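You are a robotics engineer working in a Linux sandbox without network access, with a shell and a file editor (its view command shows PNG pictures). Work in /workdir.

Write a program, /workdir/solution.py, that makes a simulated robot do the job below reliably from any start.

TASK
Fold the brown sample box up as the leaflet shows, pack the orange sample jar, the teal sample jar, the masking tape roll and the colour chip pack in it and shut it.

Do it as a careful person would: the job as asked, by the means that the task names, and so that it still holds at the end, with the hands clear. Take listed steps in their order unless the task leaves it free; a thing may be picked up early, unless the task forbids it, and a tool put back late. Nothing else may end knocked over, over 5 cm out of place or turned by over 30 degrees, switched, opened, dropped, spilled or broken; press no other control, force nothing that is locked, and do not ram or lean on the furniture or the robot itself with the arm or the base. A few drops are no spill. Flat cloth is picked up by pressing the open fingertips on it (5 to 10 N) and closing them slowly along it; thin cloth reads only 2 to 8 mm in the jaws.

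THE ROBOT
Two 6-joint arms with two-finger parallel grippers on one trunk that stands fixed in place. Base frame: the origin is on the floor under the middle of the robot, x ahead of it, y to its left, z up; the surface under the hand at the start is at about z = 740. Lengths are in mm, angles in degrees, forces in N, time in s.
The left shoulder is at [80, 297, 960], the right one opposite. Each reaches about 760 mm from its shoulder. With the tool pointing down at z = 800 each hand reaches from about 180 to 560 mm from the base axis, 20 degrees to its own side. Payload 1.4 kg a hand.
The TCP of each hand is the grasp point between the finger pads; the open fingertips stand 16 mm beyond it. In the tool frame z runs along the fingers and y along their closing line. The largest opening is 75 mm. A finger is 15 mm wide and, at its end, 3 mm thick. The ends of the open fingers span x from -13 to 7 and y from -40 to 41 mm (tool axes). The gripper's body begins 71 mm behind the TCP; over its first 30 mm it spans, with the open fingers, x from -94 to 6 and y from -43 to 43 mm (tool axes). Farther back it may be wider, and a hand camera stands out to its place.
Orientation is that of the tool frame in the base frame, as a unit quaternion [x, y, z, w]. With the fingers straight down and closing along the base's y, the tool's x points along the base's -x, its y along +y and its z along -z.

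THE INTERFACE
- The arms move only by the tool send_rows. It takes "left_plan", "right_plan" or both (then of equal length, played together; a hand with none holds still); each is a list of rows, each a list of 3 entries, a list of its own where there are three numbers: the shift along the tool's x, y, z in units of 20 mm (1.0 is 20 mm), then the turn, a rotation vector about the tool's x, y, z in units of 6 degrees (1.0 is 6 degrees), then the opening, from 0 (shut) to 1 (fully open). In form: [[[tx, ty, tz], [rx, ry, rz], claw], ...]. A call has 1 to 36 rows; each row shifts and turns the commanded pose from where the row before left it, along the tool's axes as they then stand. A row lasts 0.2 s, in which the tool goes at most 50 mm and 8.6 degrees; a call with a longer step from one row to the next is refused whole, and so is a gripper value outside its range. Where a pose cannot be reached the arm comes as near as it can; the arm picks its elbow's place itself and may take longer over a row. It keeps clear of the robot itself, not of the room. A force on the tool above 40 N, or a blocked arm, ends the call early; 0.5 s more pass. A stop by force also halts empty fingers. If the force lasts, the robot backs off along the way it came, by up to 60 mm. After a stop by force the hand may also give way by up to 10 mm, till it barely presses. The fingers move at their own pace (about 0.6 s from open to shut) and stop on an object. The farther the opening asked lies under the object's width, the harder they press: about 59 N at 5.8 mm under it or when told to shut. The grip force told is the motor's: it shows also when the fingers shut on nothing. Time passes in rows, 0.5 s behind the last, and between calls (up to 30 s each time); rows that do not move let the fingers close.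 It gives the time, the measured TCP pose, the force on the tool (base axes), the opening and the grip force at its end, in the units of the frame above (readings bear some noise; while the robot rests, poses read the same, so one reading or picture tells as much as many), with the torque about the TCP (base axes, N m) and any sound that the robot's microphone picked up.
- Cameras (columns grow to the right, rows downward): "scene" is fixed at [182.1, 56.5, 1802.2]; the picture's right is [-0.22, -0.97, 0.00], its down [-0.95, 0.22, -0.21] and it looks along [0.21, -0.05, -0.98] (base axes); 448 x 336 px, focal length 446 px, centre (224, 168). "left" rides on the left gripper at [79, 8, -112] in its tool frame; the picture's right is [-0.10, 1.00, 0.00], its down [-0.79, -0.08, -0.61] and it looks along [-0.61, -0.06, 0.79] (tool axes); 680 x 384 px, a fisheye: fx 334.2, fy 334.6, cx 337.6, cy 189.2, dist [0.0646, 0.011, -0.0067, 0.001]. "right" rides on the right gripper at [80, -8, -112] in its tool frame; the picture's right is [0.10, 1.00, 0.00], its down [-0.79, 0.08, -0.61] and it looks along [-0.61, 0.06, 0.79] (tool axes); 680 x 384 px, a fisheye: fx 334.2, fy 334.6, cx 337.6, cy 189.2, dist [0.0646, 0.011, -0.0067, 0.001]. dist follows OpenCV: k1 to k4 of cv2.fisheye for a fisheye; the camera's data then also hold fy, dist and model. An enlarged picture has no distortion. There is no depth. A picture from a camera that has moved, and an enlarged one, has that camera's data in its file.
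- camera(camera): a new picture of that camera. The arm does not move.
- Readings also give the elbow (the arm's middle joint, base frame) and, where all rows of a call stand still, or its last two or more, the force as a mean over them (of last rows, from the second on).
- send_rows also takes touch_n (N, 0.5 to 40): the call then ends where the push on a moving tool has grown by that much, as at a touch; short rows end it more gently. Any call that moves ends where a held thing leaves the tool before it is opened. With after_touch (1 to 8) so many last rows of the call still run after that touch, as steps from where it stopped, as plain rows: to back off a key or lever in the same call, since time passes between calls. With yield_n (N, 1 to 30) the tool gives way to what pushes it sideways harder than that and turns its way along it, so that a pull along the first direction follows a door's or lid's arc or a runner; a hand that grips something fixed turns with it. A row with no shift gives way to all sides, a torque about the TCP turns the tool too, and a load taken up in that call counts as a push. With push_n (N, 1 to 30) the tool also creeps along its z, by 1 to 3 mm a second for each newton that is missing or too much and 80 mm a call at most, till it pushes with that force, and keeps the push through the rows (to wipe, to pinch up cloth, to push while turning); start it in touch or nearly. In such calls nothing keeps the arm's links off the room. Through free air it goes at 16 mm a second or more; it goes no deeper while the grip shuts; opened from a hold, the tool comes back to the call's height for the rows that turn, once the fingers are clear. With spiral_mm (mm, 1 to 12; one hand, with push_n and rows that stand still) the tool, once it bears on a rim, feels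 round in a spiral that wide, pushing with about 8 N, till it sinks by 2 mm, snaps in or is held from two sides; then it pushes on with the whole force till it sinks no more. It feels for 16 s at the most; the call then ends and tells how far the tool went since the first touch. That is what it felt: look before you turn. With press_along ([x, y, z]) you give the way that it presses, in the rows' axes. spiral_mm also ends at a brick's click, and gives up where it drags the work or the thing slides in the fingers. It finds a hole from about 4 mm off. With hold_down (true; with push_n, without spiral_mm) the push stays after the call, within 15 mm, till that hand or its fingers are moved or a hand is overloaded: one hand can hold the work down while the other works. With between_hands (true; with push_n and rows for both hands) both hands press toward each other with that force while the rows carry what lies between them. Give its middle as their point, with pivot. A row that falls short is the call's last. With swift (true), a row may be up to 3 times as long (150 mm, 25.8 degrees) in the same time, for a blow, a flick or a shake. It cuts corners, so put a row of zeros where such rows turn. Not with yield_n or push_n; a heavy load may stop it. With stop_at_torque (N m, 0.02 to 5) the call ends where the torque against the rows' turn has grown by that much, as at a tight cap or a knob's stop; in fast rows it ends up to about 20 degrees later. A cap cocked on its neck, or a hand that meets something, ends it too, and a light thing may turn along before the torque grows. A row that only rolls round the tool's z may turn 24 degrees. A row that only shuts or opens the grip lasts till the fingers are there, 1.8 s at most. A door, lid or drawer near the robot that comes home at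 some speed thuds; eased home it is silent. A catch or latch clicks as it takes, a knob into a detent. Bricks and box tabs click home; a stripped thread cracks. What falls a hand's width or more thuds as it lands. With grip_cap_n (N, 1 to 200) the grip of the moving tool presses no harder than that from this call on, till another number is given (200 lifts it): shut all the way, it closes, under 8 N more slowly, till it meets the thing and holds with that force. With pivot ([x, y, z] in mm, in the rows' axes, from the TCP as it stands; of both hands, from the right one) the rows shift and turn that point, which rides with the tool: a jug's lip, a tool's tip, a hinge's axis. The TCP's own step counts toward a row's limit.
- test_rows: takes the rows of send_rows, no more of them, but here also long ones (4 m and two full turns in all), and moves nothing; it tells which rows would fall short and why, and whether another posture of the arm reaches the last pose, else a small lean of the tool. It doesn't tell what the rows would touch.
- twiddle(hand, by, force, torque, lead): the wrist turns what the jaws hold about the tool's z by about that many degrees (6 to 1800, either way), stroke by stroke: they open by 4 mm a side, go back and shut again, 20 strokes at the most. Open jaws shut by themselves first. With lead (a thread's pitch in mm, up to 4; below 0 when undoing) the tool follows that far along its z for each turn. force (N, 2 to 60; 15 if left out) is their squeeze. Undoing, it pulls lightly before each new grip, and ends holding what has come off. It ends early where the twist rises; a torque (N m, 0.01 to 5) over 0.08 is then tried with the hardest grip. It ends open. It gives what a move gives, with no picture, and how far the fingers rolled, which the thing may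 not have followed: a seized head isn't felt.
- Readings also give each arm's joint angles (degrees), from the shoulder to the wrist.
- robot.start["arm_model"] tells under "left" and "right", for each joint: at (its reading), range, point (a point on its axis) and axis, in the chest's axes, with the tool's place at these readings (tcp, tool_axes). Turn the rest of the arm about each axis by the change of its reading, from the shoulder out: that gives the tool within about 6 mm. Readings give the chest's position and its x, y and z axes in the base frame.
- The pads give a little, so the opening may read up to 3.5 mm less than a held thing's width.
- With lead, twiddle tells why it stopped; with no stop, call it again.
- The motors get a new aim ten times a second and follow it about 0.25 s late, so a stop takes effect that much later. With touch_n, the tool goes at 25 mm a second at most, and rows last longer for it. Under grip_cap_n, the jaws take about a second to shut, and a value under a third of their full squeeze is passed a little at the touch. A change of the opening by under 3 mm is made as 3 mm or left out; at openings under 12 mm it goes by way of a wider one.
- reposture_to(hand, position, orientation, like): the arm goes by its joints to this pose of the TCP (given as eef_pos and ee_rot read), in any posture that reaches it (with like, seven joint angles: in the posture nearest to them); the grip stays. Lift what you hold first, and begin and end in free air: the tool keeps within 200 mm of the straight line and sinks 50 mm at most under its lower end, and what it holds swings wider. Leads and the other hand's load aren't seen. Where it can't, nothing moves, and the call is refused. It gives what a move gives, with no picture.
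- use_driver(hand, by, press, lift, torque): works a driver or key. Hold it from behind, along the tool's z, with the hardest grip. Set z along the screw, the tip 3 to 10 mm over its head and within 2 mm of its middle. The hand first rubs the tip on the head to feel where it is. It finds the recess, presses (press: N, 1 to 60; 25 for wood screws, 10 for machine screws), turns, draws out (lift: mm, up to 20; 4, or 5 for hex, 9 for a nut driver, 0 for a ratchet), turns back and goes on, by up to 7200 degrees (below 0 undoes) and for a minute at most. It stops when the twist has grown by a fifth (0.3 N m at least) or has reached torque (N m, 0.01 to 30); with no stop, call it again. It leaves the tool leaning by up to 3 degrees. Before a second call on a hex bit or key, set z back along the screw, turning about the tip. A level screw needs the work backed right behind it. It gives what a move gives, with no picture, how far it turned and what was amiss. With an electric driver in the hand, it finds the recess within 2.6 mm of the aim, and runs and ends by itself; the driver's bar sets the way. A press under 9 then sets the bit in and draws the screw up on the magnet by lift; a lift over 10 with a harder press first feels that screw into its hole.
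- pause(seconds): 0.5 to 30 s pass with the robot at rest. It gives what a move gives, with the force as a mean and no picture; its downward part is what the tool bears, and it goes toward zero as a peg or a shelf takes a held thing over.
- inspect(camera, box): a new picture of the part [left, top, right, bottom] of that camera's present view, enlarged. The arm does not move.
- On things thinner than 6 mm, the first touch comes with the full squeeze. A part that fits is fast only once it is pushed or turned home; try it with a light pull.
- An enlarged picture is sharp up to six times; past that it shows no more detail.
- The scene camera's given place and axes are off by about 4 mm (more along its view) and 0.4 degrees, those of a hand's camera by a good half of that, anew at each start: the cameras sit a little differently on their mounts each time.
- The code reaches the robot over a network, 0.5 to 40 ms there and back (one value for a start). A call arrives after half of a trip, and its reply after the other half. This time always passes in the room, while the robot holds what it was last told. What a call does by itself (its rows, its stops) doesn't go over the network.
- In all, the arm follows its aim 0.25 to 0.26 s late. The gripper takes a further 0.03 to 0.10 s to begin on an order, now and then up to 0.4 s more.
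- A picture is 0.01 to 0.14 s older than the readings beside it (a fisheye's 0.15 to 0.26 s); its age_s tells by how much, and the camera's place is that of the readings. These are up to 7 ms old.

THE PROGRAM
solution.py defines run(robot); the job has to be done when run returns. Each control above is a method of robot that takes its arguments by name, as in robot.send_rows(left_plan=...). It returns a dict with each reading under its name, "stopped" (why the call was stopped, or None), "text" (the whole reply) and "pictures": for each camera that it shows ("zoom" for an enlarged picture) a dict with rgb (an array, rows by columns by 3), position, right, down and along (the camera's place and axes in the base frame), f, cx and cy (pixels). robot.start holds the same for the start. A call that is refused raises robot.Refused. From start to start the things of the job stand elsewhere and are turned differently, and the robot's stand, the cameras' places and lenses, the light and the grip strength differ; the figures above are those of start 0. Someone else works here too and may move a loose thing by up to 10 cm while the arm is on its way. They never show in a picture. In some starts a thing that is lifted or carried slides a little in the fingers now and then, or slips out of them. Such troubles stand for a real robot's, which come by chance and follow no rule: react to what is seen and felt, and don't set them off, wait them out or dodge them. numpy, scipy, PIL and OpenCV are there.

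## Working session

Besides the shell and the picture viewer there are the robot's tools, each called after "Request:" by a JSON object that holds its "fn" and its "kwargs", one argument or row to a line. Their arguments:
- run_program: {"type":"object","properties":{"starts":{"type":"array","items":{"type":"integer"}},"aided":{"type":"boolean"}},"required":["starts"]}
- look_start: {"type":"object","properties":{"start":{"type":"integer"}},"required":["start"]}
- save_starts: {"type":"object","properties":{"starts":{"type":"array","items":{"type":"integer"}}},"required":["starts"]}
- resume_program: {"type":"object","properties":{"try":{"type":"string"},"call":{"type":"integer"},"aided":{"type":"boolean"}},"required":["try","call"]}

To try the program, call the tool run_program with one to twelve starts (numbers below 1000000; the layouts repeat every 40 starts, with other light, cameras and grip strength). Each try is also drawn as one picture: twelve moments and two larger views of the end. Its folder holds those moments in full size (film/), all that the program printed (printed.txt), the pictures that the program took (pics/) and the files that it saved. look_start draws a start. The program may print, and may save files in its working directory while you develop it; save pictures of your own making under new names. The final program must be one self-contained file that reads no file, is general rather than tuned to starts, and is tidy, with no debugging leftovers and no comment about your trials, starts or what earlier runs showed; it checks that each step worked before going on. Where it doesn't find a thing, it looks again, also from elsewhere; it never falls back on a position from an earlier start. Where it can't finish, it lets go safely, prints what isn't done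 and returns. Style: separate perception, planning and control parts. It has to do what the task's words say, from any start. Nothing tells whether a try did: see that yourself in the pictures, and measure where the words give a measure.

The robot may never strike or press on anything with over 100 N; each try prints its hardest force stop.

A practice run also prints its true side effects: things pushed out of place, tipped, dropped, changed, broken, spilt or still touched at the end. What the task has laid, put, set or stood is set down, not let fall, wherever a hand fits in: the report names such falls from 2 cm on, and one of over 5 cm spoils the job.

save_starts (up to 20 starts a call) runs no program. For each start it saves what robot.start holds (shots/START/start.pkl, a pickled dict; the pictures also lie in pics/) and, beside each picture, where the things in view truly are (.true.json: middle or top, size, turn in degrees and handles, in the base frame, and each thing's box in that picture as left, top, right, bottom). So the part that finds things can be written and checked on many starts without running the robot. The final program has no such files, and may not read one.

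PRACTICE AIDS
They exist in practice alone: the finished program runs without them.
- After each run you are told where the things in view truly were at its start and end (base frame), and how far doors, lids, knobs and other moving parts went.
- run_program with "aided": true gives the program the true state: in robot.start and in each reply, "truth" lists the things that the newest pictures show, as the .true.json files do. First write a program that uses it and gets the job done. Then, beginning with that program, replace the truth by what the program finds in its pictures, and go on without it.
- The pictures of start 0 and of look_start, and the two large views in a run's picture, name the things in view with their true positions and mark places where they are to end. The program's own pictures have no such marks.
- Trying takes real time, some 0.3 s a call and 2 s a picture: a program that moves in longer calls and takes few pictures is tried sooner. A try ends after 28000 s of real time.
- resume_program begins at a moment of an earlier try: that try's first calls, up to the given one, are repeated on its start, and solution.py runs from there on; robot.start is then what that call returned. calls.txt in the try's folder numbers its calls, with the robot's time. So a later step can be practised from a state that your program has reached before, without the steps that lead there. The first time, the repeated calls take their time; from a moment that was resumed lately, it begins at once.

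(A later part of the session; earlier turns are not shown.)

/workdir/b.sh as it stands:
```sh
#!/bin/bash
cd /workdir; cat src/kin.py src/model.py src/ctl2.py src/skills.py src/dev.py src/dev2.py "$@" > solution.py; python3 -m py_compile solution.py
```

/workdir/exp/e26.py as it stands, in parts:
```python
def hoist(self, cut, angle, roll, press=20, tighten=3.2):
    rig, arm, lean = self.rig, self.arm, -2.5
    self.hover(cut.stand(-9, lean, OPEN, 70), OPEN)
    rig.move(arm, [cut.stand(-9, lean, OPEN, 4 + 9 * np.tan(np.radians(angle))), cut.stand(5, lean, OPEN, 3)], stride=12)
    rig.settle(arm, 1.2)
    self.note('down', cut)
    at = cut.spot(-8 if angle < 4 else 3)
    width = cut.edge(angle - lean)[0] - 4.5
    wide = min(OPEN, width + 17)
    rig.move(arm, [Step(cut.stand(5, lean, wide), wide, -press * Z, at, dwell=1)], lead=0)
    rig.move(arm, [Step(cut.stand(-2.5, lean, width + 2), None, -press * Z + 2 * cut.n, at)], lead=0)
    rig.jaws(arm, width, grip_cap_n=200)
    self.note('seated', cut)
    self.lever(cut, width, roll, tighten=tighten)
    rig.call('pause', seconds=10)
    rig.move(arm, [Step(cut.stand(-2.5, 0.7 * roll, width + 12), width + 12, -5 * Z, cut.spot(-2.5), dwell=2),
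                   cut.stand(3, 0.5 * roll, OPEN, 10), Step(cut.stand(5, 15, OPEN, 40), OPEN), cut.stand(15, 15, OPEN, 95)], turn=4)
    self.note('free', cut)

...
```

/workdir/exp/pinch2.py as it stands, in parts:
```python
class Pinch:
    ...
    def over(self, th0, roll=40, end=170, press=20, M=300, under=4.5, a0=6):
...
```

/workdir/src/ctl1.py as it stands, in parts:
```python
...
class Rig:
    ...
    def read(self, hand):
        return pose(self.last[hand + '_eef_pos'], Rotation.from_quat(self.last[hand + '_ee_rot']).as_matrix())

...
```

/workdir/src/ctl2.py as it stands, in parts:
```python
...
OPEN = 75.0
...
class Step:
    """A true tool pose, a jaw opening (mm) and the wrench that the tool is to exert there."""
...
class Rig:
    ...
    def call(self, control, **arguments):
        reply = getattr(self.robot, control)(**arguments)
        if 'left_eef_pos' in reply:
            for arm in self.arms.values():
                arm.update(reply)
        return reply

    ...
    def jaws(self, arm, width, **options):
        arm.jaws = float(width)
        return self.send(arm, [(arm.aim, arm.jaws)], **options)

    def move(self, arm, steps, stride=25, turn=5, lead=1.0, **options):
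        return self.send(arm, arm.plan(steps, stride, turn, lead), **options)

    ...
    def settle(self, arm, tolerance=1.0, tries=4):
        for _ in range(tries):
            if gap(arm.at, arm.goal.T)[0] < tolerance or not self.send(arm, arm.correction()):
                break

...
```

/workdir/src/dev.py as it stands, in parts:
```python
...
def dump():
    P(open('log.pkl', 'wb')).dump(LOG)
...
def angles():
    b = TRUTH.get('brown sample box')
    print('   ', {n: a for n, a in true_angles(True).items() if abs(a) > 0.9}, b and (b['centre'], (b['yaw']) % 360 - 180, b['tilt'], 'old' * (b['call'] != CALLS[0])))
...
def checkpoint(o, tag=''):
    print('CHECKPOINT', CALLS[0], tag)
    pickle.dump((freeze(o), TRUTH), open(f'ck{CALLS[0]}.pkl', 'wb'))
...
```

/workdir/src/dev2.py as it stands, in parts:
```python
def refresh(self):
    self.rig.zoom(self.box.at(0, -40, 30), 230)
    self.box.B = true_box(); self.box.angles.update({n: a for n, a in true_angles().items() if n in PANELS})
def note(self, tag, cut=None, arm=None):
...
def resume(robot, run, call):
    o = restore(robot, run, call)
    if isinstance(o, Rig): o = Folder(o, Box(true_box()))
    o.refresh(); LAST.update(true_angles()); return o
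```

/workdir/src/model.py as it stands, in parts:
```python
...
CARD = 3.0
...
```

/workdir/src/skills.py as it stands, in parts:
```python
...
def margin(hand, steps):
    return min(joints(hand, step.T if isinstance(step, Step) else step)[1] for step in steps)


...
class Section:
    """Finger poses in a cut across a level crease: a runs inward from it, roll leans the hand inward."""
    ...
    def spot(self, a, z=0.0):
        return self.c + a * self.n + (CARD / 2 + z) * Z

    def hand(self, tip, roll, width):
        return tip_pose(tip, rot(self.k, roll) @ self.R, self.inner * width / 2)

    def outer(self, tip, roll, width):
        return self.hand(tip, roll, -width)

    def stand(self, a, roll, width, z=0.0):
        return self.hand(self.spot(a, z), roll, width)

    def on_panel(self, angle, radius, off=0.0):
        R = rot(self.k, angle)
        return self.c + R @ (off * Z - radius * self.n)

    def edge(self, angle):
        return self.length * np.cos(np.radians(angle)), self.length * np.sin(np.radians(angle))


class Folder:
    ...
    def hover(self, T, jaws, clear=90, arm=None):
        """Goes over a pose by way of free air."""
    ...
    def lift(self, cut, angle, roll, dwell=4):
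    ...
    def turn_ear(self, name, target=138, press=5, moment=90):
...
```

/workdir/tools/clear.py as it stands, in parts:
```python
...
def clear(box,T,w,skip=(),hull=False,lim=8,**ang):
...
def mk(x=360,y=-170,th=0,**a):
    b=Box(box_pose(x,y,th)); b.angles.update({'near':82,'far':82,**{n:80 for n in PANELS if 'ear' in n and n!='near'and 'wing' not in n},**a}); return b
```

Request:
{"fn": "resume_program", "kwargs": {
  "try": "037_start17",
  "call": 383,
  "aided": true
}}

```text
start 17: the program ran to its end; ended at 741 s after 21 calls; force stops 0; side effects: none; picture: runs/038_start17/film.png
truly, at the start (base frame, mm): brown sample box middle [404.0, -114.0, 741.0], turned -171.0 degrees; orange sample jar middle [305.0, 228.0, 759.0], turned -87.0 degrees; brown sample box inside top [404.0, -115.0, 743.0], turned -171.0 degrees; teal sample jar middle [309.0, 152.0, 759.0], turned -87.0 degrees; masking tape roll middle [395.0, 231.0, 753.0], turned -177.0 degrees; colour chip pack middle [399.0, 155.0, 753.0], turned -87.0 degrees; brown sample box right front ear middle [270.0, -21.0, 741.0], turned to -0.0 degrees (shut 90.0, open 0.0); picking tray middle [355.0, 193.0, 747.0], turned -87.0 degrees; brown sample box right side middle [287.0, -132.0, 741.0], turned to -0.0 degrees (shut 90.0, open 0.0); brown sample box front wall middle [386.0, -2.0, 741.0], turned to -0.0 degrees (shut 90.0, open 0.0); brown sample box wall top middle [382.0, 28.0, 741.0], turned to 0.0 degrees (shut 90.0, open 0.0); brown sample box inner wall middle [377.0, 57.0, 741.0], turned to 0.0 degrees (shut 90.0, open 0.0); folded teal t-shirt middle [364.0, 478.0, 792.0], turned -90.0 degrees; brown sample box right back ear middle [305.0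, -243.0, 741.0], turned to 0.0 degrees (shut 90.0, open 0.0); folded teal t-shirt middle [377.0, 477.0, 771.0], turned -89.0 degrees; folded teal t-shirt middle [368.0, 480.0, 750.0], turned -91.0 degrees
truly, at the end (base frame, mm): brown sample box middle [368.0, -181.0, 742.0], turned -180.0 degrees; orange sample jar middle [305.0, 228.0, 759.0], turned -87.0 degrees; brown sample box inside top [368.0, -183.0, 743.0], turned -180.0 degrees; teal sample jar middle [309.0, 152.0, 759.0], turned -87.0 degrees; masking tape roll middle [395.0, 231.0, 753.0], turned -177.0 degrees; colour chip pack middle [399.0, 155.0, 753.0], turned -87.0 degrees; brown sample box inner wall middle [368.0, -51.0, 793.0], turned to 83.3 degrees (shut 90.0, open 0.0); brown sample box right front ear middle [300.0, -92.0, 773.0], turned to 78.8 degrees (shut 90.0, open 0.0); brown sample box wall top middle [368.0, -44.0, 767.0], turned to 1.3 degrees (shut 90.0, open 0.0); brown sample box front wall middle [368.0, -71.0, 753.0], turned to 26.6 degrees (shut 90.0, open 0.0); brown sample box left front ear middle [436.0, -93.0, 773.0], turned to 80.9 degrees (shut 90.0, open 0.0); brown sample box right side middle [272.0, -181.0, 768.0], turned to 80.2 degrees (shut 90.0, open 0.0); picking tray middle [355.0, 193.0, 747.0], turned -87.0 degrees; brown sample box left side middle [464.0, -181.0, 768.0], turned to 78.8 degrees (shut 90.0, open 0.0); brown sample box right back ear middle [300.0, -270.0, 773.0], turned to 79.2 degrees (shut 90.0, open 0.0); brown sample box left back ear middle [436.0, -270.0, 773.0], turned to 79.0 degrees (shut 90.0, open 0.0)
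truly, parts that move: brown sample box right front ear turns from 90 (shut) to 0 (open) degrees: -0 at the start, -0 to 133.1 on the way, 78.8 at the end; brown sample box right side turns from 90 (shut) to 0 (open) degrees: -0 at the start, -0 to 83 on the way, 80.2 at the end; brown sample box front wall turns from 90 (shut) to 0 (open) degrees: -0 at the start, -0.1 to 57.1 on the way, 26.6 at the end; brown sample box wall top turns from 90 (shut) to 0 (open) degrees: 0 at the start, 0 to 10.3 on the way, 1.3 at the end; brown sample box inner wall turns from 90 (shut) to 0 (open) degrees: 0 at the start, 0 to 139.6 on the way, 83.3 at the end; brown sample box right back ear turns from 90 (shut) to 0 (open) degrees: 0 at the start, -0.3 to 135.3 on the way, 79.2 at the end; brown sample box left side turns from 90 (shut) to 0 (open) degrees: 81.4 at the start, 78.8 to 81.4 on the way, 78.8 at the end; brown sample box left back ear turns from 90 (shut) to 0 (open) degrees: -1.1 at the start, -1.1 to 135 on the way, 79 at the end
394 down a 5.2 z 2.6 roll -2.7 w 74.9 g 0 F [ 0. -0. -2.] {} [367.0, -181.0, 742.0] 0.0  
398 seated a -3.9 z -1.8 roll -2.2 w 57.8 g 5 F [ 2.  2. 16.] {'top': 2.4, 'inner': 87.7} [368.0, -181.0, 742.0] 0.0  
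400 levered a 1.2 z -0.9 roll 54.2 w 55.1 g 12 F [ 0.  2. 21.] {'near': 80.2, 'near front ear': 81.4, 'front': 56.8, 'top': 7.0, 'inner': 100.2, 'far front ear': 85.5} [368.0, -181.0, 741.0] 0.0  
403 free a 12.5 z 95.5 roll 15.2 w 74.9 g 0 F [-1.  0. -2.] {'near front ear': 78.8, 'front': 26.6, 'top': 1.3, 'inner': 83.3, 'far front ear': 80.9} [368.0, -181.0, 742.0] 0.0  
CHECKPOINT 404
```

```bash
cd /workdir && sed -n '/^def hoist/,/^def run/p' exp/e26.py | head -n -1 | sed 's/cut.stand(-9, lean, OPEN, 70)/cut.stand(a0, lean, OPEN, 70 + angle)/; s/cut.stand(-9, lean, OPEN, 4 + 9 \* np.tan(np.radians(angle)))/cut.stand(a0, lean, OPEN, 4)/; s/^    rig, arm, lean = self.rig, self.arm, -2.5/&\n    a0 = -9 if angle < 10 else 5/' > exp/hoist.py
cat > exp/e27.py <<'EOF'

def press_over(self, cut):
    rig, arm = self.rig, self.arm
    def step(a, z, roll, width, inward=0, up=0):
        tip = cut.spot(a, z)
        return Step(cut.hand(tip, roll, width), width, inward * cut.n + up * Z, tip)
    self.hover(step(-16, 100, -35, 62).T, 62, clear=110, arm=arm)
    rig.move(arm, [step(-16, 82, -35, 62)])
    rig.settle(arm, 1.5)
    self.note('above', cut, arm=arm)
    for group in ([step(-6, 68, -35, 55, 1, -4)], [step(8, 61, -33, 44, 2, -7)], [step(21, 56, -22, 41, 2, -9)], [step(31, 44, -10, 37.5, 1, -11)],
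                  [step(30, 30, 0, 34, 0, -12)], [step(20, 20, 0, 23, 0, -9)], [step(10, 17, 0, 12, 0, -6)]):
        rig.move(arm, group, stride=8, turn=4, grip_cap_n=200)
        self.note('roll', cut, arm=arm)
    rig.jaws(arm, 0)
    self.note('squeezed', cut, arm=arm)
    checkpoint(self)
    rig.jaws(arm, 25)
    self.note('opened', cut, arm=arm)

def run(robot):
    f = resume(robot,'038',404); box=f.box
    try:
        hoist(f, Section(box,'front',61.3,-21,-1),box.angles['front'],60,tighten=0); f.refresh(); checkpoint(f)
        assert box.angles['front']>38
        press_over(f, Section(box,'front',61.3,-15,-1))
    except Failure as e: print(e)
    finally: dump()
EOF
./b.sh exp/hoist.py exp/e27.py
```

```text
(no output)
```

Request:
{"fn": "resume_program", "kwargs": {
  "try": "038_start17",
  "call": 404,
  "aided": true
}}

```text
start 17: the program ran to its end; ended at 779 s after 26 calls; force stops 0; side effects: none; picture: runs/039_start17/film.png
truly, at the start (base frame, mm): brown sample box middle [404.0, -114.0, 741.0], turned -171.0 degrees; orange sample jar middle [305.0, 228.0, 759.0], turned -87.0 degrees; brown sample box inside top [404.0, -115.0, 743.0], turned -171.0 degrees; teal sample jar middle [309.0, 152.0, 759.0], turned -87.0 degrees; masking tape roll middle [395.0, 231.0, 753.0], turned -177.0 degrees; colour chip pack middle [399.0, 155.0, 753.0], turned -87.0 degrees; brown sample box right front ear middle [270.0, -21.0, 741.0], turned to -0.0 degrees (shut 90.0, open 0.0); picking tray middle [355.0, 193.0, 747.0], turned -87.0 degrees; brown sample box right side middle [287.0, -132.0, 741.0], turned to -0.0 degrees (shut 90.0, open 0.0); brown sample box front wall middle [386.0, -2.0, 741.0], turned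 to -0.0 degrees (shut 90.0, open 0.0); brown sample box wall top middle [382.0, 28.0, 741.0], turned to 0.0 degrees (shut 90.0, open 0.0); brown sample box inner wall middle [377.0, 57.0, 741.0], turned to 0.0 degrees (shut 90.0, open 0.0); folded teal t-shirt middle [364.0, 478.0, 792.0], turned -90.0 degrees; brown sample box right back ear middle [305.0, -243.0, 741.0], turned to 0.0 degrees (shut 90.0, open 0.0); folded teal t-shirt middle [377.0, 477.0, 771.0], turned -89.0 degrees; folded teal t-shirt middle [368.0, 480.0, 750.0], turned -91.0 degrees
truly, at the end (base frame, mm): brown sample box middle [367.0, -180.0, 742.0], turned -180.0 degrees; orange sample jar middle [305.0, 228.0, 759.0], turned -87.0 degrees; brown sample box inside top [367.0, -181.0, 743.0], turned -180.0 degrees; teal sample jar middle [309.0, 152.0, 759.0], turned -87.0 degrees; masking tape roll middle [395.0, 231.0, 753.0], turned -177.0 degrees; colour chip pack middle [399.0, 155.0, 753.0], turned -87.0 degrees; brown sample box inner wall middle [367.0, -75.0, 806.0], turned to 83.3 degrees (shut 90.0, open 0.0); brown sample box wall top middle [367.0, -58.0, 786.0], turned to 1.7 degrees (shut 90.0, open 0.0); brown sample box front wall middle [367.0, -76.0, 762.0], turned to 51.1 degrees (shut 90.0, open 0.0); brown sample box right front ear middle [299.0, -91.0, 773.0], turned to 78.8 degrees (shut 90.0, open 0.0); brown sample box left front ear middle [436.0, -92.0, 774.0], turned to 80.9 degrees (shut 90.0, open 0.0); picking tray middle [355.0, 193.0, 747.0], turned -87.0 degrees; brown sample box right side middle [270.0, -180.0, 768.0], turned to 78.4 degrees (shut 90.0, open 0.0); brown sample box left side middle [465.0, -180.0, 768.0], turned to 77.6 degrees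 (shut 90.0, open 0.0); brown sample box right back ear middle [299.0, -268.0, 773.0], turned to 79.2 degrees (shut 90.0, open 0.0); brown sample box left back ear middle [436.0, -268.0, 774.0], turned to 79.0 degrees (shut 90.0, open 0.0)
truly, parts that move: brown sample box right front ear turns from 90 (shut) to 0 (open) degrees: -0 at the start, -0 to 94.6 on the way, 78.8 at the end; brown sample box right side turns from 90 (shut) to 0 (open) degrees: -0 at the start, -0 to 82.9 on the way, 78.4 at the end; brown sample box front wall turns from 90 (shut) to 0 (open) degrees: -0 at the start, -0 to 91.2 on the way, 51.1 at the end; brown sample box wall top turns from 90 (shut) to 0 (open) degrees: 0 at the start, 0 to 7 on the way, 1.7 at the end; brown sample box inner wall turns from 90 (shut) to 0 (open) degrees: 0 at the start, 0 to 100.2 on the way, 83.3 at the end; brown sample box right back ear turns from 90 (shut) to 0 (open) degrees: 0 at the start, 0 to 79.3 on the way, 79.2 at the end; brown sample box left front ear turns from 90 (shut) to 0 (open) degrees: 79.9 at the start, 79.8 to 94.3 on the way, 80.9 at the end; brown sample box left side turns from 90 (shut) to 0 (open) degrees: 78.8 at the start, 77.6 to 78.8 on the way, 77.6 at the end
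412 down a 4.2 z 3.4 roll -2.2 w 74.9 g 0 F [ 0. -0.  2.] {} [368.0, -181.0, 742.0] 0.0  
416 seated a -3.8 z -1.6 roll -2.7 w 50.9 g 11 F [ 0.  3. 16.] {} [368.0, -178.0, 742.0] 0.0  
   !! 417 stopped in row 11 (right hand): the held thing left the tool; the commanded pose is now the measured one
419 levered a 1.6 z -2.8 roll 57.8 w 47.9 g 0 F [-0.  3. 22.] {'near': 78.4, 'near front ear': 92.6, 'front': 90.9, 'far': 77.6, 'far front ear': 92.4} [368.0, -178.0, 741.0] 0.0  
422 free a 14.0 z 90.7 roll 14.2 w 74.9 g 0 F [ 0.  1. -2.] {'near front ear': 78.8, 'front': 51.1, 'far front ear': 80.9} [367.0, -180.0, 742.0] 0.0  
CHECKPOINT 423 
the right arm cannot reach [352. -43. 820.] [ 47.  63.  49.  91. 114.  52.]
```

```bash
cd /workdir && cat > tmp/c2.py <<'EOF'
exec(open('/workdir/tools/clear.py').read())
path=[(-16,100,-35,62),(-16,82,-35,62),(-6,68,-35,55),(8,61,-33,44),(21,56,-22,41),(31,44,-10,37),(30,30,0,34),(10,17,0,12)]
for xy in ((367,-180,0),(400,-180,0),(444,-180,0),(444,-250,0),(400,-250,0),(340,-250,0),(400,-220,-15),(400,-220,15)):
  b=mk(*xy)
  print(xy,{(cam,pitch):round(margin('right',[Section(b,'front',61,-15*-cam,cam,pitch).hand(Section(b,'front',61,-15*-cam,cam,pitch).spot(a,z),r,w) for a,z,r,w in path])) for cam in (-1,1) for pitch in (0,10,20,30)})
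c=Section(mk(),'front',61,0,-1,20); print(c.R)
EOF
python3 tmp/c2.py
```

```text
(367, -180, 0) {(-1, 0): -13, (-1, 10): 1, (-1, 20): 13, (-1, 30): 25, (1, 0): -27, (1, 10): -24, (1, 20): -22, (1, 30): -21}
(400, -180, 0) {(-1, 0): -23, (-1, 10): -5, (-1, 20): 11, (-1, 30): 26, (1, 0): -30, (1, 10): -28, (1, 20): -26, (1, 30): -25}
(444, -180, 0) {(-1, 0): -22, (-1, 10): -16, (-1, 20): 6, (-1, 30): 25, (1, 0): -33, (1, 10): -32, (1, 20): -30, (1, 30): -30}
(444, -250, 0) {(-1, 0): -14, (-1, 10): 9, (-1, 20): 25, (-1, 30): 42, (1, 0): -43, (1, 10): -41, (1, 20): -41, (1, 30): -41}
(400, -250, 0) {(-1, 0): 1, (-1, 10): 14, (-1, 20): 27, (-1, 30): 39, (1, 0): -40, (1, 10): -39, (1, 20): -37, (1, 30): -37}
(340, -250, 0) {(-1, 0): 9, (-1, 10): 18, (-1, 20): 28, (-1, 30): 27, (1, 0): -36, (1, 10): -33, (1, 20): -31, (1, 30): -29}
(400, -220, -15) {(-1, 0): -25, (-1, 10): -21, (-1, 20): 0, (-1, 30): 14, (1, 0): -21, (1, 10): -18, (1, 20): -16, (1, 30): -15}
(400, -220, 15) {(-1, 0): 11, (-1, 10): 25, (-1, 20): 39, (-1, 30): 36, (1, 0): -51, (1, 10): -50, (1, 20): -49, (1, 30): -49}
[[-0.9  0.   0.3]
 [ 0.   1.   0. ]
 [-0.3  0.  -0.9]]
```

```bash
cd /workdir && sed -n '/^def press_over/,/^def run/p' exp/e27.py | head -n -1 > exp/press.py
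cat > exp/e28.py <<'EOF'
def run(robot):
    f = resume(robot,'039',423); box=f.box
    try:
        press_over(f, Section(box,'front',61.3,-5,-1,20))
    except Failure as e: print(e)
    finally: dump()
EOF
./b.sh exp/press.py exp/e28.py
```

```text
(no output)
```

Request:
{"fn": "resume_program", "kwargs": {
  "try": "039_start17",
  "call": 423,
  "aided": true
}}

```text
start 17: the program ran to its end; ended at 797 s after 24 calls; force stops 0; side effects: sample box front is still touched; sample box roll is still touched; sample box inner is still touched; picture: runs/040_start17/film.png
truly, at the start (base frame, mm): brown sample box middle [404.0, -114.0, 741.0], turned -171.0 degrees; orange sample jar middle [305.0, 228.0, 759.0], turned -87.0 degrees; brown sample box inside top [404.0, -115.0, 743.0], turned -171.0 degrees; teal sample jar middle [309.0, 152.0, 759.0], turned -87.0 degrees; masking tape roll middle [395.0, 231.0, 753.0], turned -177.0 degrees; colour chip pack middle [399.0, 155.0, 753.0], turned -87.0 degrees; brown sample box right front ear middle [270.0, -21.0, 741.0], turned to -0.0 degrees (shut 90.0, open 0.0); picking tray middle [355.0, 193.0, 747.0], turned -87.0 degrees; brown sample box right side middle [287.0, -132.0, 741.0], turned to -0.0 degrees (shut 90.0, open 0.0); brown sample box front wall middle [386.0, -2.0, 741.0], turned to -0.0 degrees (shut 90.0, open 0.0); brown sample box wall top middle [382.0, 28.0, 741.0], turned to 0.0 degrees (shut 90.0, open 0.0); brown sample box inner wall middle [377.0, 57.0, 741.0], turned to 0.0 degrees (shut 90.0, open 0.0); folded teal t-shirt middle [364.0, 478.0, 792.0], turned -90.0 degrees; brown sample box right back ear middle [305.0, -243.0, 741.0],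 turned to 0.0 degrees (shut 90.0, open 0.0); folded teal t-shirt middle [377.0, 477.0, 771.0], turned -89.0 degrees; folded teal t-shirt middle [368.0, 480.0, 750.0], turned -91.0 degrees
truly, at the end (base frame, mm): brown sample box middle [366.0, -182.0, 741.0], turned 179.0 degrees; orange sample jar middle [305.0, 228.0, 759.0], turned -87.0 degrees; brown sample box inside top [366.0, -184.0, 743.0], turned 179.0 degrees; teal sample jar middle [309.0, 152.0, 759.0], turned -87.0 degrees; masking tape roll middle [395.0, 231.0, 753.0], turned -177.0 degrees; colour chip pack middle [399.0, 155.0, 753.0], turned -87.0 degrees; brown sample box inner wall middle [367.0, -120.0, 794.0], turned to 111.8 degrees (shut 90.0, open 0.0); brown sample box wall top middle [367.0, -95.0, 798.0], turned to -5.8 degrees (shut 90.0, open 0.0); brown sample box front wall middle [367.0, -95.0, 768.0], turned to 89.3 degrees (shut 90.0, open 0.0); brown sample box right front ear middle [303.0, -98.0, 770.0], turned to 89.5 degrees (shut 90.0, open 0.0); brown sample box left front ear middle [435.0, -119.0, 767.0], turned to 129.5 degrees (shut 90.0, open 0.0); brown sample box right side middle [273.0, -181.0, 768.0], turned to 86.2 degrees (shut 90.0, open 0.0); brown sample box left side middle [457.0, -184.0, 768.0], turned to 92.1 degrees (shut 90.0, open 0.0); picking tray middle [355.0, 193.0, 747.0], turned -87.0 degrees; brown sample box right back ear middle [301.0, -270.0, 770.0], turned to 79.2 degrees (shut 90.0, open 0.0); brown sample box left back ear middle [427.0, -272.0, 767.0], turned to 79.0 degrees (shut 90.0, open 0.0)
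truly, parts that move: brown sample box right front ear turns from 90 (shut) to 0 (open) degrees: -0 at the start, -0 to 132.4 on the way, 89.5 at the end; brown sample box right side turns from 90 (shut) to 0 (open) degrees: -0 at the start, -0 to 91.6 on the way, 86.2 at the end; brown sample box front wall turns from 90 (shut) to 0 (open) degrees: -0 at the start, -0 to 91.2 on the way, 89.3 at the end; brown sample box wall top turns from 90 (shut) to 0 (open) degrees: 0 at the start, -5.8 to 3.1 on the way, -5.8 at the end; brown sample box inner wall turns from 90 (shut) to 0 (open) degrees: 0 at the start, 0 to 111.8 on the way, 111.8 at the end; brown sample box right back ear turns from 90 (shut) to 0 (open) degrees: 0 at the start, 0 to 79.2 on the way, 79.2 at the end; brown sample box left front ear turns from 90 (shut) to 0 (open) degrees: 80.9 at the start, 80.8 to 135.2 on the way, 129.5 at the end; brown sample box left side turns from 90 (shut) to 0 (open) degrees: 78.8 at the start, 77.5 to 92.2 on the way, 92.1 at the end
   !! 427 right hand out of reach, approached as far as the arm can: row 1 (row 1: the arm would meet the other arm; short by 18.0 mm and 0.0 degrees)
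   !! 428 right hand out of reach, approached as far as the arm can: row 1 (row 1: the arm would meet the other arm; short by 30.0 mm and 2.0 degrees)
429 above a -14.1 z 124.0 roll -34.1 w 61.9 g 0 F [-3. -5.  0.] {} [367.0, -180.0, 742.0] 0.0  
431 roll a 2.3 z 63.4 roll -36.9 w 55.1 g 1 F [-1. -0.  6.] {'near front ear': 83.1, 'front': 53.0, 'top': 3.1, 'inner': 104.5, 'far front ear': 84.8} [367.0, -180.0, 741.0] 0.0  
433 roll a 18.7 z 59.6 roll -35.6 w 44.8 g 4 F [2. 5. 6.] {'near': 80.0, 'near front ear': 105.2, 'front': 68.4, 'far': 79.7, 'far front ear': 107.6} [367.0, -180.0, 741.0] 0.0  
435 roll a 32.4 z 53.2 roll -24.3 w 42.2 g 8 F [2. 5. 9.] {'near': 88.3, 'near front ear': 127.0, 'front': 82.6, 'top': 1.2, 'inner': 105.6, 'far': 88.8, 'far front ear': 130.0} [366.0, -182.0, 741.0] -1.0  
437 roll a 36.1 z 50.7 roll -11.4 w 40.3 g 13 F [-0.  6. 16.] {'near': 91.6, 'near front ear': 132.4, 'front': 86.2, 'top': -2.3, 'inner': 108.7, 'far': 92.1, 'far front ear': 135.2} [366.0, -182.0, 741.0] -1.0  
439 roll a 37.1 z 49.4 roll -3.7 w 39.5 g 32 F [-5.  8. 26.] {'near': 86.2, 'near front ear': 89.2} [366.0, -182.0, 741.0] -1.0  
441 roll a 37.5 z 45.5 roll -3.9 w 39.1 g 54 F [-11.  -1.  36.] {} [366.0, -182.0, 741.0] -1.0  
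443 roll a 35.7 z 45.8 roll -4.6 w 37.6 g 46 F [-12.  -2.  36.] {'top': -3.4, 'inner': 109.2} [366.0, -182.0, 741.0] -1.0  
445 squeezed a 34.4 z 45.7 roll -4.5 w 35.3 g 57 F [-9. -1. 35.] {'front': 88.7, 'top': -5.0, 'inner': 110.6, 'far front ear': 132.5} [366.0, -182.0, 741.0] -1.0  
CHECKPOINT 445 
447 opened a 33.1 z 45.6 roll -4.5 w 33.4 g 57 F [-10.  -0.  34.] {'top': -5.8, 'inner': 111.8, 'far front ear': 129.5} [366.0, -182.0, 741.0] -1.0
```

```bash
cd /workdir
cat > tmp/c2.py <<'EOF'
exec(open('/workdir/tools/clear.py').read())
path=[(-120,2,-45,0),(-50,80,-45,0),(0,90,-45,0),(20,77,-45,55),(35,63,-32,45),(35,50,-15,40),(35,38,-3,38),(33,13,0,36),(10,12,0,12),(10,70,0,12)]
for xy in ((367,-180,0),(400,-180,0),(444,-180,0),(444,-120,0),(400,-250,0),(340,-290,0),(340,-250,0),(340,-290,20),(400,-250,15),(400,-250,-15)):
  b=mk(*xy)
  print(xy,{(cam,pitch):round(margin('left',[Section(b,'front',61,0,cam,pitch).hand(Section(b,'front',61,0,cam,pitch).spot(a,z),r,w) for a,z,r,w in path])) for cam in (-1,1) for pitch in (10,20,30,40)})
EOF
python3 tmp/c2.py
```

```text
(367, -180, 0) {(-1, 10): 11, (-1, 20): 24, (-1, 30): 32, (-1, 40): 20, (1, 10): -15, (1, 20): -7, (1, 30): -2, (1, 40): 1}
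(400, -180, 0) {(-1, 10): 1, (-1, 20): 15, (-1, 30): 29, (-1, 40): 26, (1, 10): -18, (1, 20): -10, (1, 30): -5, (1, 40): -4}
(444, -180, 0) {(-1, 10): -14, (-1, 20): 2, (-1, 30): 17, (-1, 40): 31, (1, 10): -21, (1, 20): -14, (1, 30): -9, (1, 40): -9}
(444, -120, 0) {(-1, 10): 7, (-1, 20): 23, (-1, 30): 40, (-1, 40): 31, (1, 10): -32, (1, 20): -22, (1, 30): -15, (1, 40): -14}
(400, -250, 0) {(-1, 10): -26, (-1, 20): -13, (-1, 30): -1, (-1, 40): 10, (1, 10): -9, (1, 20): -3, (1, 30): 0, (1, 40): 0}
(340, -290, 0) {(-1, 10): -28, (-1, 20): -17, (-1, 30): -8, (-1, 40): 1, (1, 10): -9, (1, 20): -2, (1, 30): 4, (1, 40): 8}
(340, -250, 0) {(-1, 10): -10, (-1, 20): 1, (-1, 30): 11, (-1, 40): 20, (1, 10): -3, (1, 20): 3, (1, 30): 6, (1, 40): 8}
(340, -290, 20) {(-1, 10): -24, (-1, 20): -22, (-1, 30): -22, (-1, 40): -23, (1, 10): -22, (1, 20): -23, (1, 30): -26, (1, 40): -29}
(400, -250, 15) {(-1, 10): -22, (-1, 20): -15, (-1, 30): -10, (-1, 40): -5, (1, 10): -11, (1, 20): -7, (1, 30): -5, (1, 40): -4}
(400, -250, -15) {(-1, 10): -33, (-1, 20): -16, (-1, 30): 2, (-1, 40): 19, (1, 10): -32, (1, 20): -23, (1, 30): -20, (1, 40): -21}
```

```bash
cd /workdir && cat > exp/e29.py <<'EOF'

def raise_front(self, cut):
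    rig, arm = self.rig, self.rig.arms['left']
    def under(a, z, inward=0, up=0):
        tip = cut.spot(a, z)
        return Step(cut.outer(tip, -45, 45), 45, inward * cut.n + up * Z, tip)
    def arc(angle, force=4.5):
        t, radius = np.radians(angle), np.interp(angle, (5, 40), (96, 88))
        return under(-radius * np.cos(t), radius * np.sin(t), force * np.sin(t) + np.cos(t), force * np.cos(t))
    self.hover(under(-122, 40).T, 45, arm=arm)
    rig.move(arm, [under(-122, 3)])
    rig.settle(arm, 1.5)
    self.note('behind', cut, arm=arm)
    rig.move(arm, [under(-97, 3, 1)], stride=10)
    self.note('under', cut, arm=arm)
    for group in ((8, 16, 25), (35, 45, 55), (65, 75, 85, 95, 103)):
        rig.move(arm, [arc(a) for a in group], stride=12)
        self.note('raised', cut, arm=arm)
    rig.call('pause', seconds=8)
    rig.move(arm, [arc(a, 0) for a in (85, 70, 55)] + [under(-95, 85), under(-115, 95)], stride=15)
    self.note('free', cut, arm=arm)

def push_over(self, cut):
    rig, arm = self.rig, self.rig.arms['left']
    def step(a, z, roll, width, inward=0, up=0):
        tip = cut.spot(a, z)
        return Step(cut.hand(tip, roll, width), width, inward * cut.n + up * Z, tip)
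    rig.move(arm, [step(-85, 120, -45, 55), step(-75, 70, -45, 55)])
    rig.settle(arm, 1.5)
    self.note('behind', cut, arm=arm)
    for group in ([step(-45, 72, -45, 55, 1), step(-5, 80, -45, 55, 5)], [step(20, 79, -45, 55, 9, -4)], [step(36, 65, -32, 47, 7, -9)],
                  [step(37, 50, -15, 41, 4, -11)], [step(35, 38, -3, 38, 2, -11)], [step(32, 26, 0, 35, 0, -11)], [step(22, 17, 0, 25, 0, -9)],
                  [step(10, 14, 0, 12, 0, -6)]):
        rig.move(arm, group, stride=10, turn=4, grip_cap_n=200)
        self.note('roll', cut, arm=arm)
    rig.jaws(arm, 0)
    self.note('squeezed', cut, arm=arm)
    checkpoint(self)
    rig.jaws(arm, 25)
    self.note('opened', cut, arm=arm)

def run(robot):
    f = resume(robot,'035',390); box=f.box
    try:
        raise_front(f, Section(box,'front',53,0,-1,10)); f.refresh(); checkpoint(f)
        assert box.angles['front']>40
        push_over(f, Section(box,'front',53,0,-1,25)); checkpoint(f)
    except Failure as e: print(e)
    finally: dump()
EOF
./b.sh exp/e29.py
```

```text
(no output)
```

Request:
{"fn": "resume_program", "kwargs": {
  "try": "035_start17",
  "call": 390,
  "aided": true
}}

```text
start 17: the program ran to its end; ended at 737 s after 44 calls; force stops 0; side effects: sample box is still touched; sample box inner is still touched; picture: runs/041_start17/film.png
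truly, at the start (base frame, mm): brown sample box middle [404.0, -114.0, 741.0], turned -171.0 degrees; orange sample jar middle [305.0, 228.0, 759.0], turned -87.0 degrees; brown sample box inside top [404.0, -115.0, 743.0], turned -171.0 degrees; teal sample jar middle [309.0, 152.0, 759.0], turned -87.0 degrees; masking tape roll middle [395.0, 231.0, 753.0], turned -177.0 degrees; colour chip pack middle [399.0, 155.0, 753.0], turned -87.0 degrees; brown sample box right front ear middle [270.0, -21.0, 741.0], turned to -0.0 degrees (shut 90.0, open 0.0); picking tray middle [355.0, 193.0, 747.0], turned -87.0 degrees; brown sample box right side middle [287.0, -132.0, 741.0], turned to -0.0 degrees (shut 90.0, open 0.0); brown sample box front wall middle [386.0, -2.0, 741.0], turned to -0.0 degrees (shut 90.0, open 0.0); brown sample box wall top middle [382.0, 28.0, 741.0], turned to 0.0 degrees (shut 90.0, open 0.0); brown sample box inner wall middle [377.0, 57.0, 741.0], turned to 0.0 degrees (shut 90.0, open 0.0); folded teal t-shirt middle [364.0, 478.0, 792.0], turned -90.0 degrees; brown sample box right back ear middle [305.0, -243.0, 741.0], turned to 0.0 degrees (shut 90.0, open 0.0); folded teal t-shirt middle [377.0, 477.0, 771.0], turned -89.0 degrees; folded teal t-shirt middle [368.0, 480.0, 750.0], turned -91.0 degrees
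truly, at the end (base frame, mm): brown sample box middle [362.0, -166.0, 741.0], turned 173.0 degrees; orange sample jar middle [305.0, 228.0, 759.0], turned -87.0 degrees; brown sample box inside top [362.0, -168.0, 743.0], turned 173.0 degrees; teal sample jar middle [309.0, 152.0, 759.0], turned -87.0 degrees; masking tape roll middle [395.0, 231.0, 753.0], turned -177.0 degrees; colour chip pack middle [399.0, 155.0, 753.0], turned -87.0 degrees; brown sample box wall top middle [373.0, -87.0, 797.0], turned to 38.7 degrees (shut 90.0, open 0.0); brown sample box inner wall middle [369.0, -115.0, 800.0], turned to 44.3 degrees (shut 90.0, open 0.0); brown sample box front wall middle [373.0, -82.0, 768.0], turned to 94.9 degrees (shut 90.0, open 0.0); brown sample box right back ear middle [283.0, -245.0, 773.0], turned to 80.4 degrees (shut 90.0, open 0.0); brown sample box back wall middle [348.0, -278.0, 742.0], turned to 0.1 degrees (shut 90.0, open 0.0); brown sample box right front ear middle [299.0, -91.0, 772.0], turned to 124.7 degrees (shut 90.0, open 0.0); brown sample box left back ear middle [419.0, -265.0, 773.0], turned to 75.8 degrees (shut 90.0, open 0.0); brown sample box left front ear middle [442.0, -108.0, 772.0], turned to 120.9 degrees (shut 90.0, open 0.0); brown sample box right side middle [267.0, -154.0, 768.0], turned to 79.4 degrees (shut 90.0, open 0.0); brown sample box left side middle [458.0, -179.0, 768.0], turned to 79.0 degrees (shut 90.0, open 0.0)
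truly, parts that move: brown sample box right front ear turns from 90 (shut) to 0 (open) degrees: -0 at the start, -0 to 124.8 on the way, 124.7 at the end; brown sample box right side turns from 90 (shut) to 0 (open) degrees: -0 at the start, -0 to 82.7 on the way, 79.4 at the end; brown sample box front wall turns from 90 (shut) to 0 (open) degrees: -0 at the start, -0 to 95 on the way, 94.9 at the end; brown sample box wall top turns from 90 (shut) to 0 (open) degrees: 0 at the start, -0.2 to 38.7 on the way, 38.7 at the end; brown sample box inner wall turns from 90 (shut) to 0 (open) degrees: 0 at the start, 0 to 60.6 on the way, 44.3 at the end; brown sample box right back ear turns from 90 (shut) to 0 (open) degrees: 0 at the start, 0 to 80.4 on the way, 80.4 at the end; brown sample box back wall turns from 90 (shut) to 0 (open) degrees: 0 at the start, 0 to 0.1 on the way, 0.1 at the end; brown sample box left back ear turns from 90 (shut) to 0 (open) degrees: 75.8 at the start, 75.8 to 75.8 on the way, 75.8 at the end
62.0, -165.0, 741.0] -7.0  
403 raised a -43.5 z 80.8 roll -47.5 w 45.2 g 1 F [ 1.  2. -5.] {'front': 21.2, 'top': 6.5, 'inner': 29.6} [362.0, -165.0, 741.0] -7.0  
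405 raised a -8.3 z 115.1 roll -48.1 w 45.2 g 1 F [ 0.  2. -4.] {'near': 80.5, 'near front ear': 79.5, 'front': 50.3, 'inner': 30.3} [362.0, -165.0, 741.0] -7.0  
407 raised a 61.4 z 130.1 roll -48.0 w 44.8 g 0 F [-4.  4.  2.] {'near': 78.8, 'near front ear': 89.1, 'front': 87.8, 'inner': 32.1, 'far': 77.6, 'far front ear': 89.0} [362.0, -165.0, 741.0] -7.0  
410 free a -83.2 z 126.1 roll -44.7 w 44.8 g 0 F [ 4. -3. -1.] {'near front ear': 78.7, 'front': 49.5, 'top': 1.4, 'inner': 21.4} [362.0, -165.0, 741.0] -7.0  
CHECKPOINT 411 
414 behind a -75.2 z 69.9 roll -45.1 w 55.1 g 0 F [-1.  0. -2.] {'far front ear': 81.4} [362.0, -165.0, 741.0] -7.0  
416 roll a 8.4 z 93.0 roll -48.7 w 55.1 g 0 F [-2.  4.  2.] {'near': 78.1, 'near front ear': 88.1, 'front': 84.3, 'top': 3.2, 'inner': 24.2, 'far front ear': 88.0} [362.0, -165.0, 741.0] -7.0  
418 roll a 32.7 z 82.7 roll -47.8 w 54.7 g 0 F [-1.  6.  3.] {'near front ear': 101.8, 'front': 92.6, 'top': 9.5, 'inner': 34.7, 'far front ear': 101.0} [362.0, -165.0, 741.0] -7.0  
420 roll a 46.3 z 61.5 roll -34.5 w 47.1 g 0 F [-2.  7.  7.] {'near front ear': 118.0, 'front': 95.0, 'top': 27.8, 'inner': 50.5, 'far front ear': 112.1} [362.0, -165.0, 741.0] -7.0  
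422 roll a 45.1 z 56.1 roll -18.3 w 41.0 g 0 F [-4. 10. 16.] {'near front ear': 117.2, 'top': 26.3, 'inner': 57.4, 'far': 78.3, 'far front ear': 112.8} [362.0, -165.0, 741.0] -7.0  
424 roll a 44.4 z 53.9 roll -6.5 w 37.6 g 0 F [-6.  8. 19.] {'near': 78.6, 'top': 28.0, 'far': 79.1, 'far front ear': 113.5} [362.0, -165.0, 741.0] -7.0  
426 roll a 42.0 z 52.2 roll -3.8 w 34.6 g 0 F [-7.  7. 22.] {'near': 79.2, 'inner': 59.5} [362.0, -165.0, 741.0] -7.0  
428 roll a 35.1 z 51.8 roll -3.6 w 25.8 g 9 F [-6.  3. 27.] {'inner': 60.6, 'far front ear': 116.9} [362.0, -166.0, 741.0] -7.0  
430 roll a 24.6 z 54.2 roll -3.8 w 12.5 g 3 F [-5.  2. 22.] {'near front ear': 119.3, 'top': 32.4, 'inner': 55.0, 'far front ear': 119.0} [362.0, -166.0, 741.0] -7.0  
432 squeezed a 14.9 z 53.9 roll -3.4 w 0.0 g 39 F [-5.  1. 23.] {'near front ear': 122.3, 'top': 36.7, 'inner': 46.7, 'far': 78.9} [362.0, -166.0, 741.0] -7.0  
CHECKPOINT 432 
434 opened a 18.6 z 53.7 roll -1.8 w 24.7 g 0 F [-3.  4. 23.] {'near front ear': 124.7, 'top': 38.7, 'inner': 44.3, 'far front ear': 120.9} [362.0, -166.0, 741.0] -7.0  
CHECKPOINT 434
```

```bash
cd /workdir
sed -n '/^def raise_front/,/^def run/p' exp/e29.py | head -n -1 > exp/front.py
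cat > exp/over.py <<'EOF'

def overfold(self, cut, angle, target=160, roll=30, press=24):
    rig, arm = self.rig, self.arm
    a = min(56, 70 - cut.edge(angle)[0])
    self.hover(cut.stand(a, 3, OPEN, cut.length + 5), OPEN)
    rig.move(arm, [cut.stand(a, 3, OPEN, 3)], stride=15)
    rig.settle(arm, 1.5)
    pin = cut.spot(a)
    rig.move(arm, [Step(cut.stand(a, 3, OPEN), None, -press * Z, pin)], lead=0)
    rig.move(arm, [Step(cut.stand(a, r, OPEN), None, -press * Z + 7 * r / roll * cut.n, pin, cut.k * 4 * r)
                   for r in np.linspace(3, roll, 4)[1:]], turn=4, lead=0.7)
    self.note('rolled', cut)
    radius = a * np.sin(np.radians(roll)) / np.sin(np.radians(135 - roll))
    def touch(angle):
        d = cut.on_panel(angle, radius, -CARD / 2) - pin
        return np.degrees(np.arctan2(d[2], -d @ cut.n)), np.linalg.norm(d)
    last = touch(135)[1] - 3
    widths = np.linspace(OPEN, last, int((OPEN - last) / 3.5) + 1)[1:]
    rig.move(arm, [Step(cut.stand(a, roll, w - 2), w, -press * Z + 9 * cut.n, pin, cut.k * 150) for w in widths])
    self.note('over', cut)
    for angle in np.linspace(135, target, 3)[1:]:
        r, w = touch(angle)
        rig.move(arm, [Step(cut.stand(a, r, w), w - 3, -(press + 4) * Z + 9 * cut.n, cut.spot(radius + 5), dwell=2)], turn=2)
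        self.note('over %.0f %.0f' % (r, w), cut)
    rig.call('pause', seconds=10)
    rig.move(arm, [Step(cut.stand(a, r, w), w, -press * Z, pin) for r, w in ((roll, 40), (roll, 50), (roll - 5, 62), (roll - 10, OPEN))]
             + [Step(cut.stand(a, 5, OPEN), OPEN, -10 * Z, pin), cut.stand(a, 3, OPEN, 5), cut.stand(a, 3, OPEN, 70)])
    self.note('free', cut)
EOF
cat > exp/e30.py <<'EOF'
def run(robot):
    f = resume(robot,'028',253); box=f.box
    try:
        for n in ('near','far'):
            cuts=[Section(box,n,53.5,0,cam) for cam in (1,-1)]
            ms=[margin('right',[c.stand(56,r,w) for r,w in ((3,75),(30,75),(30,30))]+[c.stand(56,3,75,70)]) for c in cuts]; print(ms)
            overfold(f,cuts[int(np.argmax(ms))],box.angles[n]); f.refresh(); checkpoint(f)
    except Failure as e: print(e)
    finally: dump()
EOF
./b.sh exp/over.py exp/e30.py
```

```text
(no output)
```

Request:
{"fn": "resume_program", "kwargs": {
  "try": "028_start17",
  "call": 253,
  "aided": true
}}

```text
start 17: the program ran to its end; ended at 549 s after 46 calls; force stops 0; side effects: none; picture: runs/042_start17/film.png
truly, at the start (base frame, mm): brown sample box middle [404.0, -114.0, 741.0], turned -171.0 degrees; orange sample jar middle [305.0, 228.0, 759.0], turned -87.0 degrees; brown sample box inside top [404.0, -115.0, 743.0], turned -171.0 degrees; teal sample jar middle [309.0, 152.0, 759.0], turned -87.0 degrees; masking tape roll middle [395.0, 231.0, 753.0], turned -177.0 degrees; colour chip pack middle [399.0, 155.0, 753.0], turned -87.0 degrees; brown sample box right front ear middle [270.0, -21.0, 741.0], turned to -0.0 degrees (shut 90.0, open 0.0); picking tray middle [355.0, 193.0, 747.0], turned -87.0 degrees; brown sample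 box right side middle [287.0, -132.0, 741.0], turned to -0.0 degrees (shut 90.0, open 0.0); brown sample box front wall middle [386.0, -2.0, 741.0], turned to -0.0 degrees (shut 90.0, open 0.0); brown sample box wall top middle [382.0, 28.0, 741.0], turned to 0.0 degrees (shut 90.0, open 0.0); brown sample box inner wall middle [377.0, 57.0, 741.0], turned to 0.0 degrees (shut 90.0, open 0.0); folded teal t-shirt middle [364.0, 478.0, 792.0], turned -90.0 degrees; brown sample box right back ear middle [305.0, -243.0, 741.0], turned to 0.0 degrees (shut 90.0, open 0.0); folded teal t-shirt middle [377.0, 477.0, 771.0], turned -89.0 degrees; folded teal t-shirt middle [368.0, 480.0, 750.0], turned -91.0 degrees
truly, at the end (base frame, mm): brown sample box middle [352.0, -163.0, 742.0], turned 180.0 degrees; orange sample jar middle [305.0, 228.0, 759.0], turned -87.0 degrees; brown sample box inside top [352.0, -164.0, 743.0], turned 180.0 degrees; teal sample jar middle [309.0, 152.0, 759.0], turned -87.0 degrees; masking tape roll middle [395.0, 231.0, 753.0], turned -177.0 degrees; colour chip pack middle [399.0, 155.0, 753.0], turned -87.0 degrees; brown sample box left side middle [442.0, -163.0, 768.0], turned to 94.6 degrees (shut 90.0, open 0.0); brown sample box left back ear middle [460.0, -269.0, 769.0], turned to -39.7 degrees (shut 90.0, open 0.0); brown sample box left front ear middle [461.0, -58.0, 769.0], turned to -39.7 degrees (shut 90.0, open 0.0); brown sample box back wall middle [352.0, -276.0, 742.0], turned to 0.1 degrees (shut 90.0, open 0.0); brown sample box front wall middle [353.0, -49.0, 742.0], turned to 0.0 degrees (shut 90.0, open 0.0); picking tray middle [355.0, 193.0, 747.0], turned -87.0 degrees; brown sample box right side middle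 [260.0, -162.0, 768.0], turned to 88.3 degrees (shut 90.0, open 0.0); brown sample box wall top middle [354.0, -19.0, 742.0], turned to 0.0 degrees (shut 90.0, open 0.0); brown sample box inner wall middle [354.0, 10.0, 742.0], turned to 0.0 degrees (shut 90.0, open 0.0); brown sample box right back ear middle [253.0, -274.0, 768.0], turned to -12.2 degrees (shut 90.0, open 0.0)
truly, parts that move: brown sample box right front ear turns from 90 (shut) to 0 (open) degrees: -0 at the start, -28.9 to 0.5 on the way, -11.9 at the end; brown sample box right side turns from 90 (shut) to 0 (open) degrees: -0 at the start, -0 to 148.5 on the way, 88.3 at the end; brown sample box front wall turns from 90 (shut) to 0 (open) degrees: -0 at the start, -0 to 0.1 on the way, 0 at the end; brown sample box wall top turns from 90 (shut) to 0 (open) degrees: 0 at the start, 0 to 0 on the way, 0 at the end; brown sample box inner wall turns from 90 (shut) to 0 (open) degrees: 0 at the start, 0 to 0 on the way, 0 at the end; brown sample box right back ear turns from 90 (shut) to 0 (open) degrees: 0 at the start, -29.3 to 0.6 on the way, -12.2 at the end; brown sample box left side turns from 90 (shut) to 0 (open) degrees: 81.4 at the start, 81.2 to 159 on the way, 94.6 at the end; brown sample box left back ear turns from 90 (shut) to 0 (open) degrees: -1.1 at the start, -72.2 to -1.1 on the way, -39.7 at the end
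[np.float64(5.424962212286502), np.float64(23.58363740356367)]
266 rolled a 55.0 z -1.5 roll 30.7 w 74.1 g 0 F [-6.  3. 16.] {'near': 89.9} [354.0, -160.0, 741.0] 0.0  
268 over a 54.9 z -1.5 roll 31.2 w 38.4 g 0 F [-9.  2. 16.] {'near': 133.2} [356.0, -161.0, 741.0] 0.0  
270 over 25 36 a 56.7 z -0.4 roll 26.1 w 34.2 g 5 F [-0.  4. 15.] {'near': 141.8, 'near back ear': -10.6, 'near front ear': -10.4} [356.0, -161.0, 741.0] 0.0  
272 over 19 31 a 55.8 z 3.8 roll 19.5 w 28.9 g 5 F [ 0.  4. 19.] {'near': 144.4, 'near back ear': -17.1, 'near front ear': -16.9} [358.0, -163.0, 741.0] -1.0  
275 free a 60.1 z 71.7 roll 2.3 w 74.9 g 0 F [-1.  0. -3.] {'near': 88.4, 'near back ear': -12.2, 'near front ear': -11.9} [353.0, -163.0, 741.0] -1.0  
CHECKPOINT 276 
[np.float64(39.63864868074114), np.float64(9.08469610464455)]
289 rolled a 65.2 z -3.4 roll 28.1 w 73.7 g 0 F [ 4. -0. 25.] {'far': 92.8} [353.0, -163.0, 741.0] -1.0  
291 over a 65.6 z -5.6 roll 29.1 w 39.1 g 2 F [ 6. -2. 24.] {'far': 137.8, 'far back ear': -5.9, 'far front ear': -5.9} [353.0, -163.0, 741.0] -1.0  
293 over 25 36 a 64.5 z -7.8 roll 25.6 w 33.4 g 2 F [ 0. -0. 27.] {'far': 144.5, 'far back ear': -21.6, 'far front ear': -21.6} [353.0, -163.0, 741.0] -1.0  
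295 over 19 31 a 63.3 z -5.2 roll 18.7 w 29.3 g 6 F [-1. -1. 31.] {'far': 149.3, 'far back ear': -29.4, 'far front ear': -29.1} [353.0, -163.0, 741.0] 0.0  
298 free a 53.1 z 71.8 roll 3.5 w 74.9 g 0 F [-1.  0. -3.] {'far': 94.6, 'far back ear': -39.7, 'far front ear': -39.7} [352.0, -163.0, 742.0] 0.0  
CHECKPOINT 299
```

```bash
cd /workdir
cat > exp/e31.py <<'EOF'
def run(robot):
    f = resume(robot,'042',299); box=f.box
    try:
        note=Folder.note; Folder.note=lambda s,t,*a,**k: note(s,t,*a,**k) if t in('turned','free') else None
        f.lift(Section(box,'inner',51.8,-15,-1),0,42); f.refresh()
        for n in ('near front ear','far front ear','near back ear','far back ear'):
            for _ in range(3):
                if box.angles[n]<72: f.turn_ear(n,146); f.refresh()
        Folder.note=note
        checkpoint(f)
        f.pin(); f.refresh(); checkpoint(f)
        raise_front(f, Section(box,'front',53,0,-1,10)); f.refresh(); checkpoint(f)
    except Failure as e: print(e)
    finally: dump()
EOF
./b.sh exp/front.py exp/e31.py
```

```text
(no output)
```

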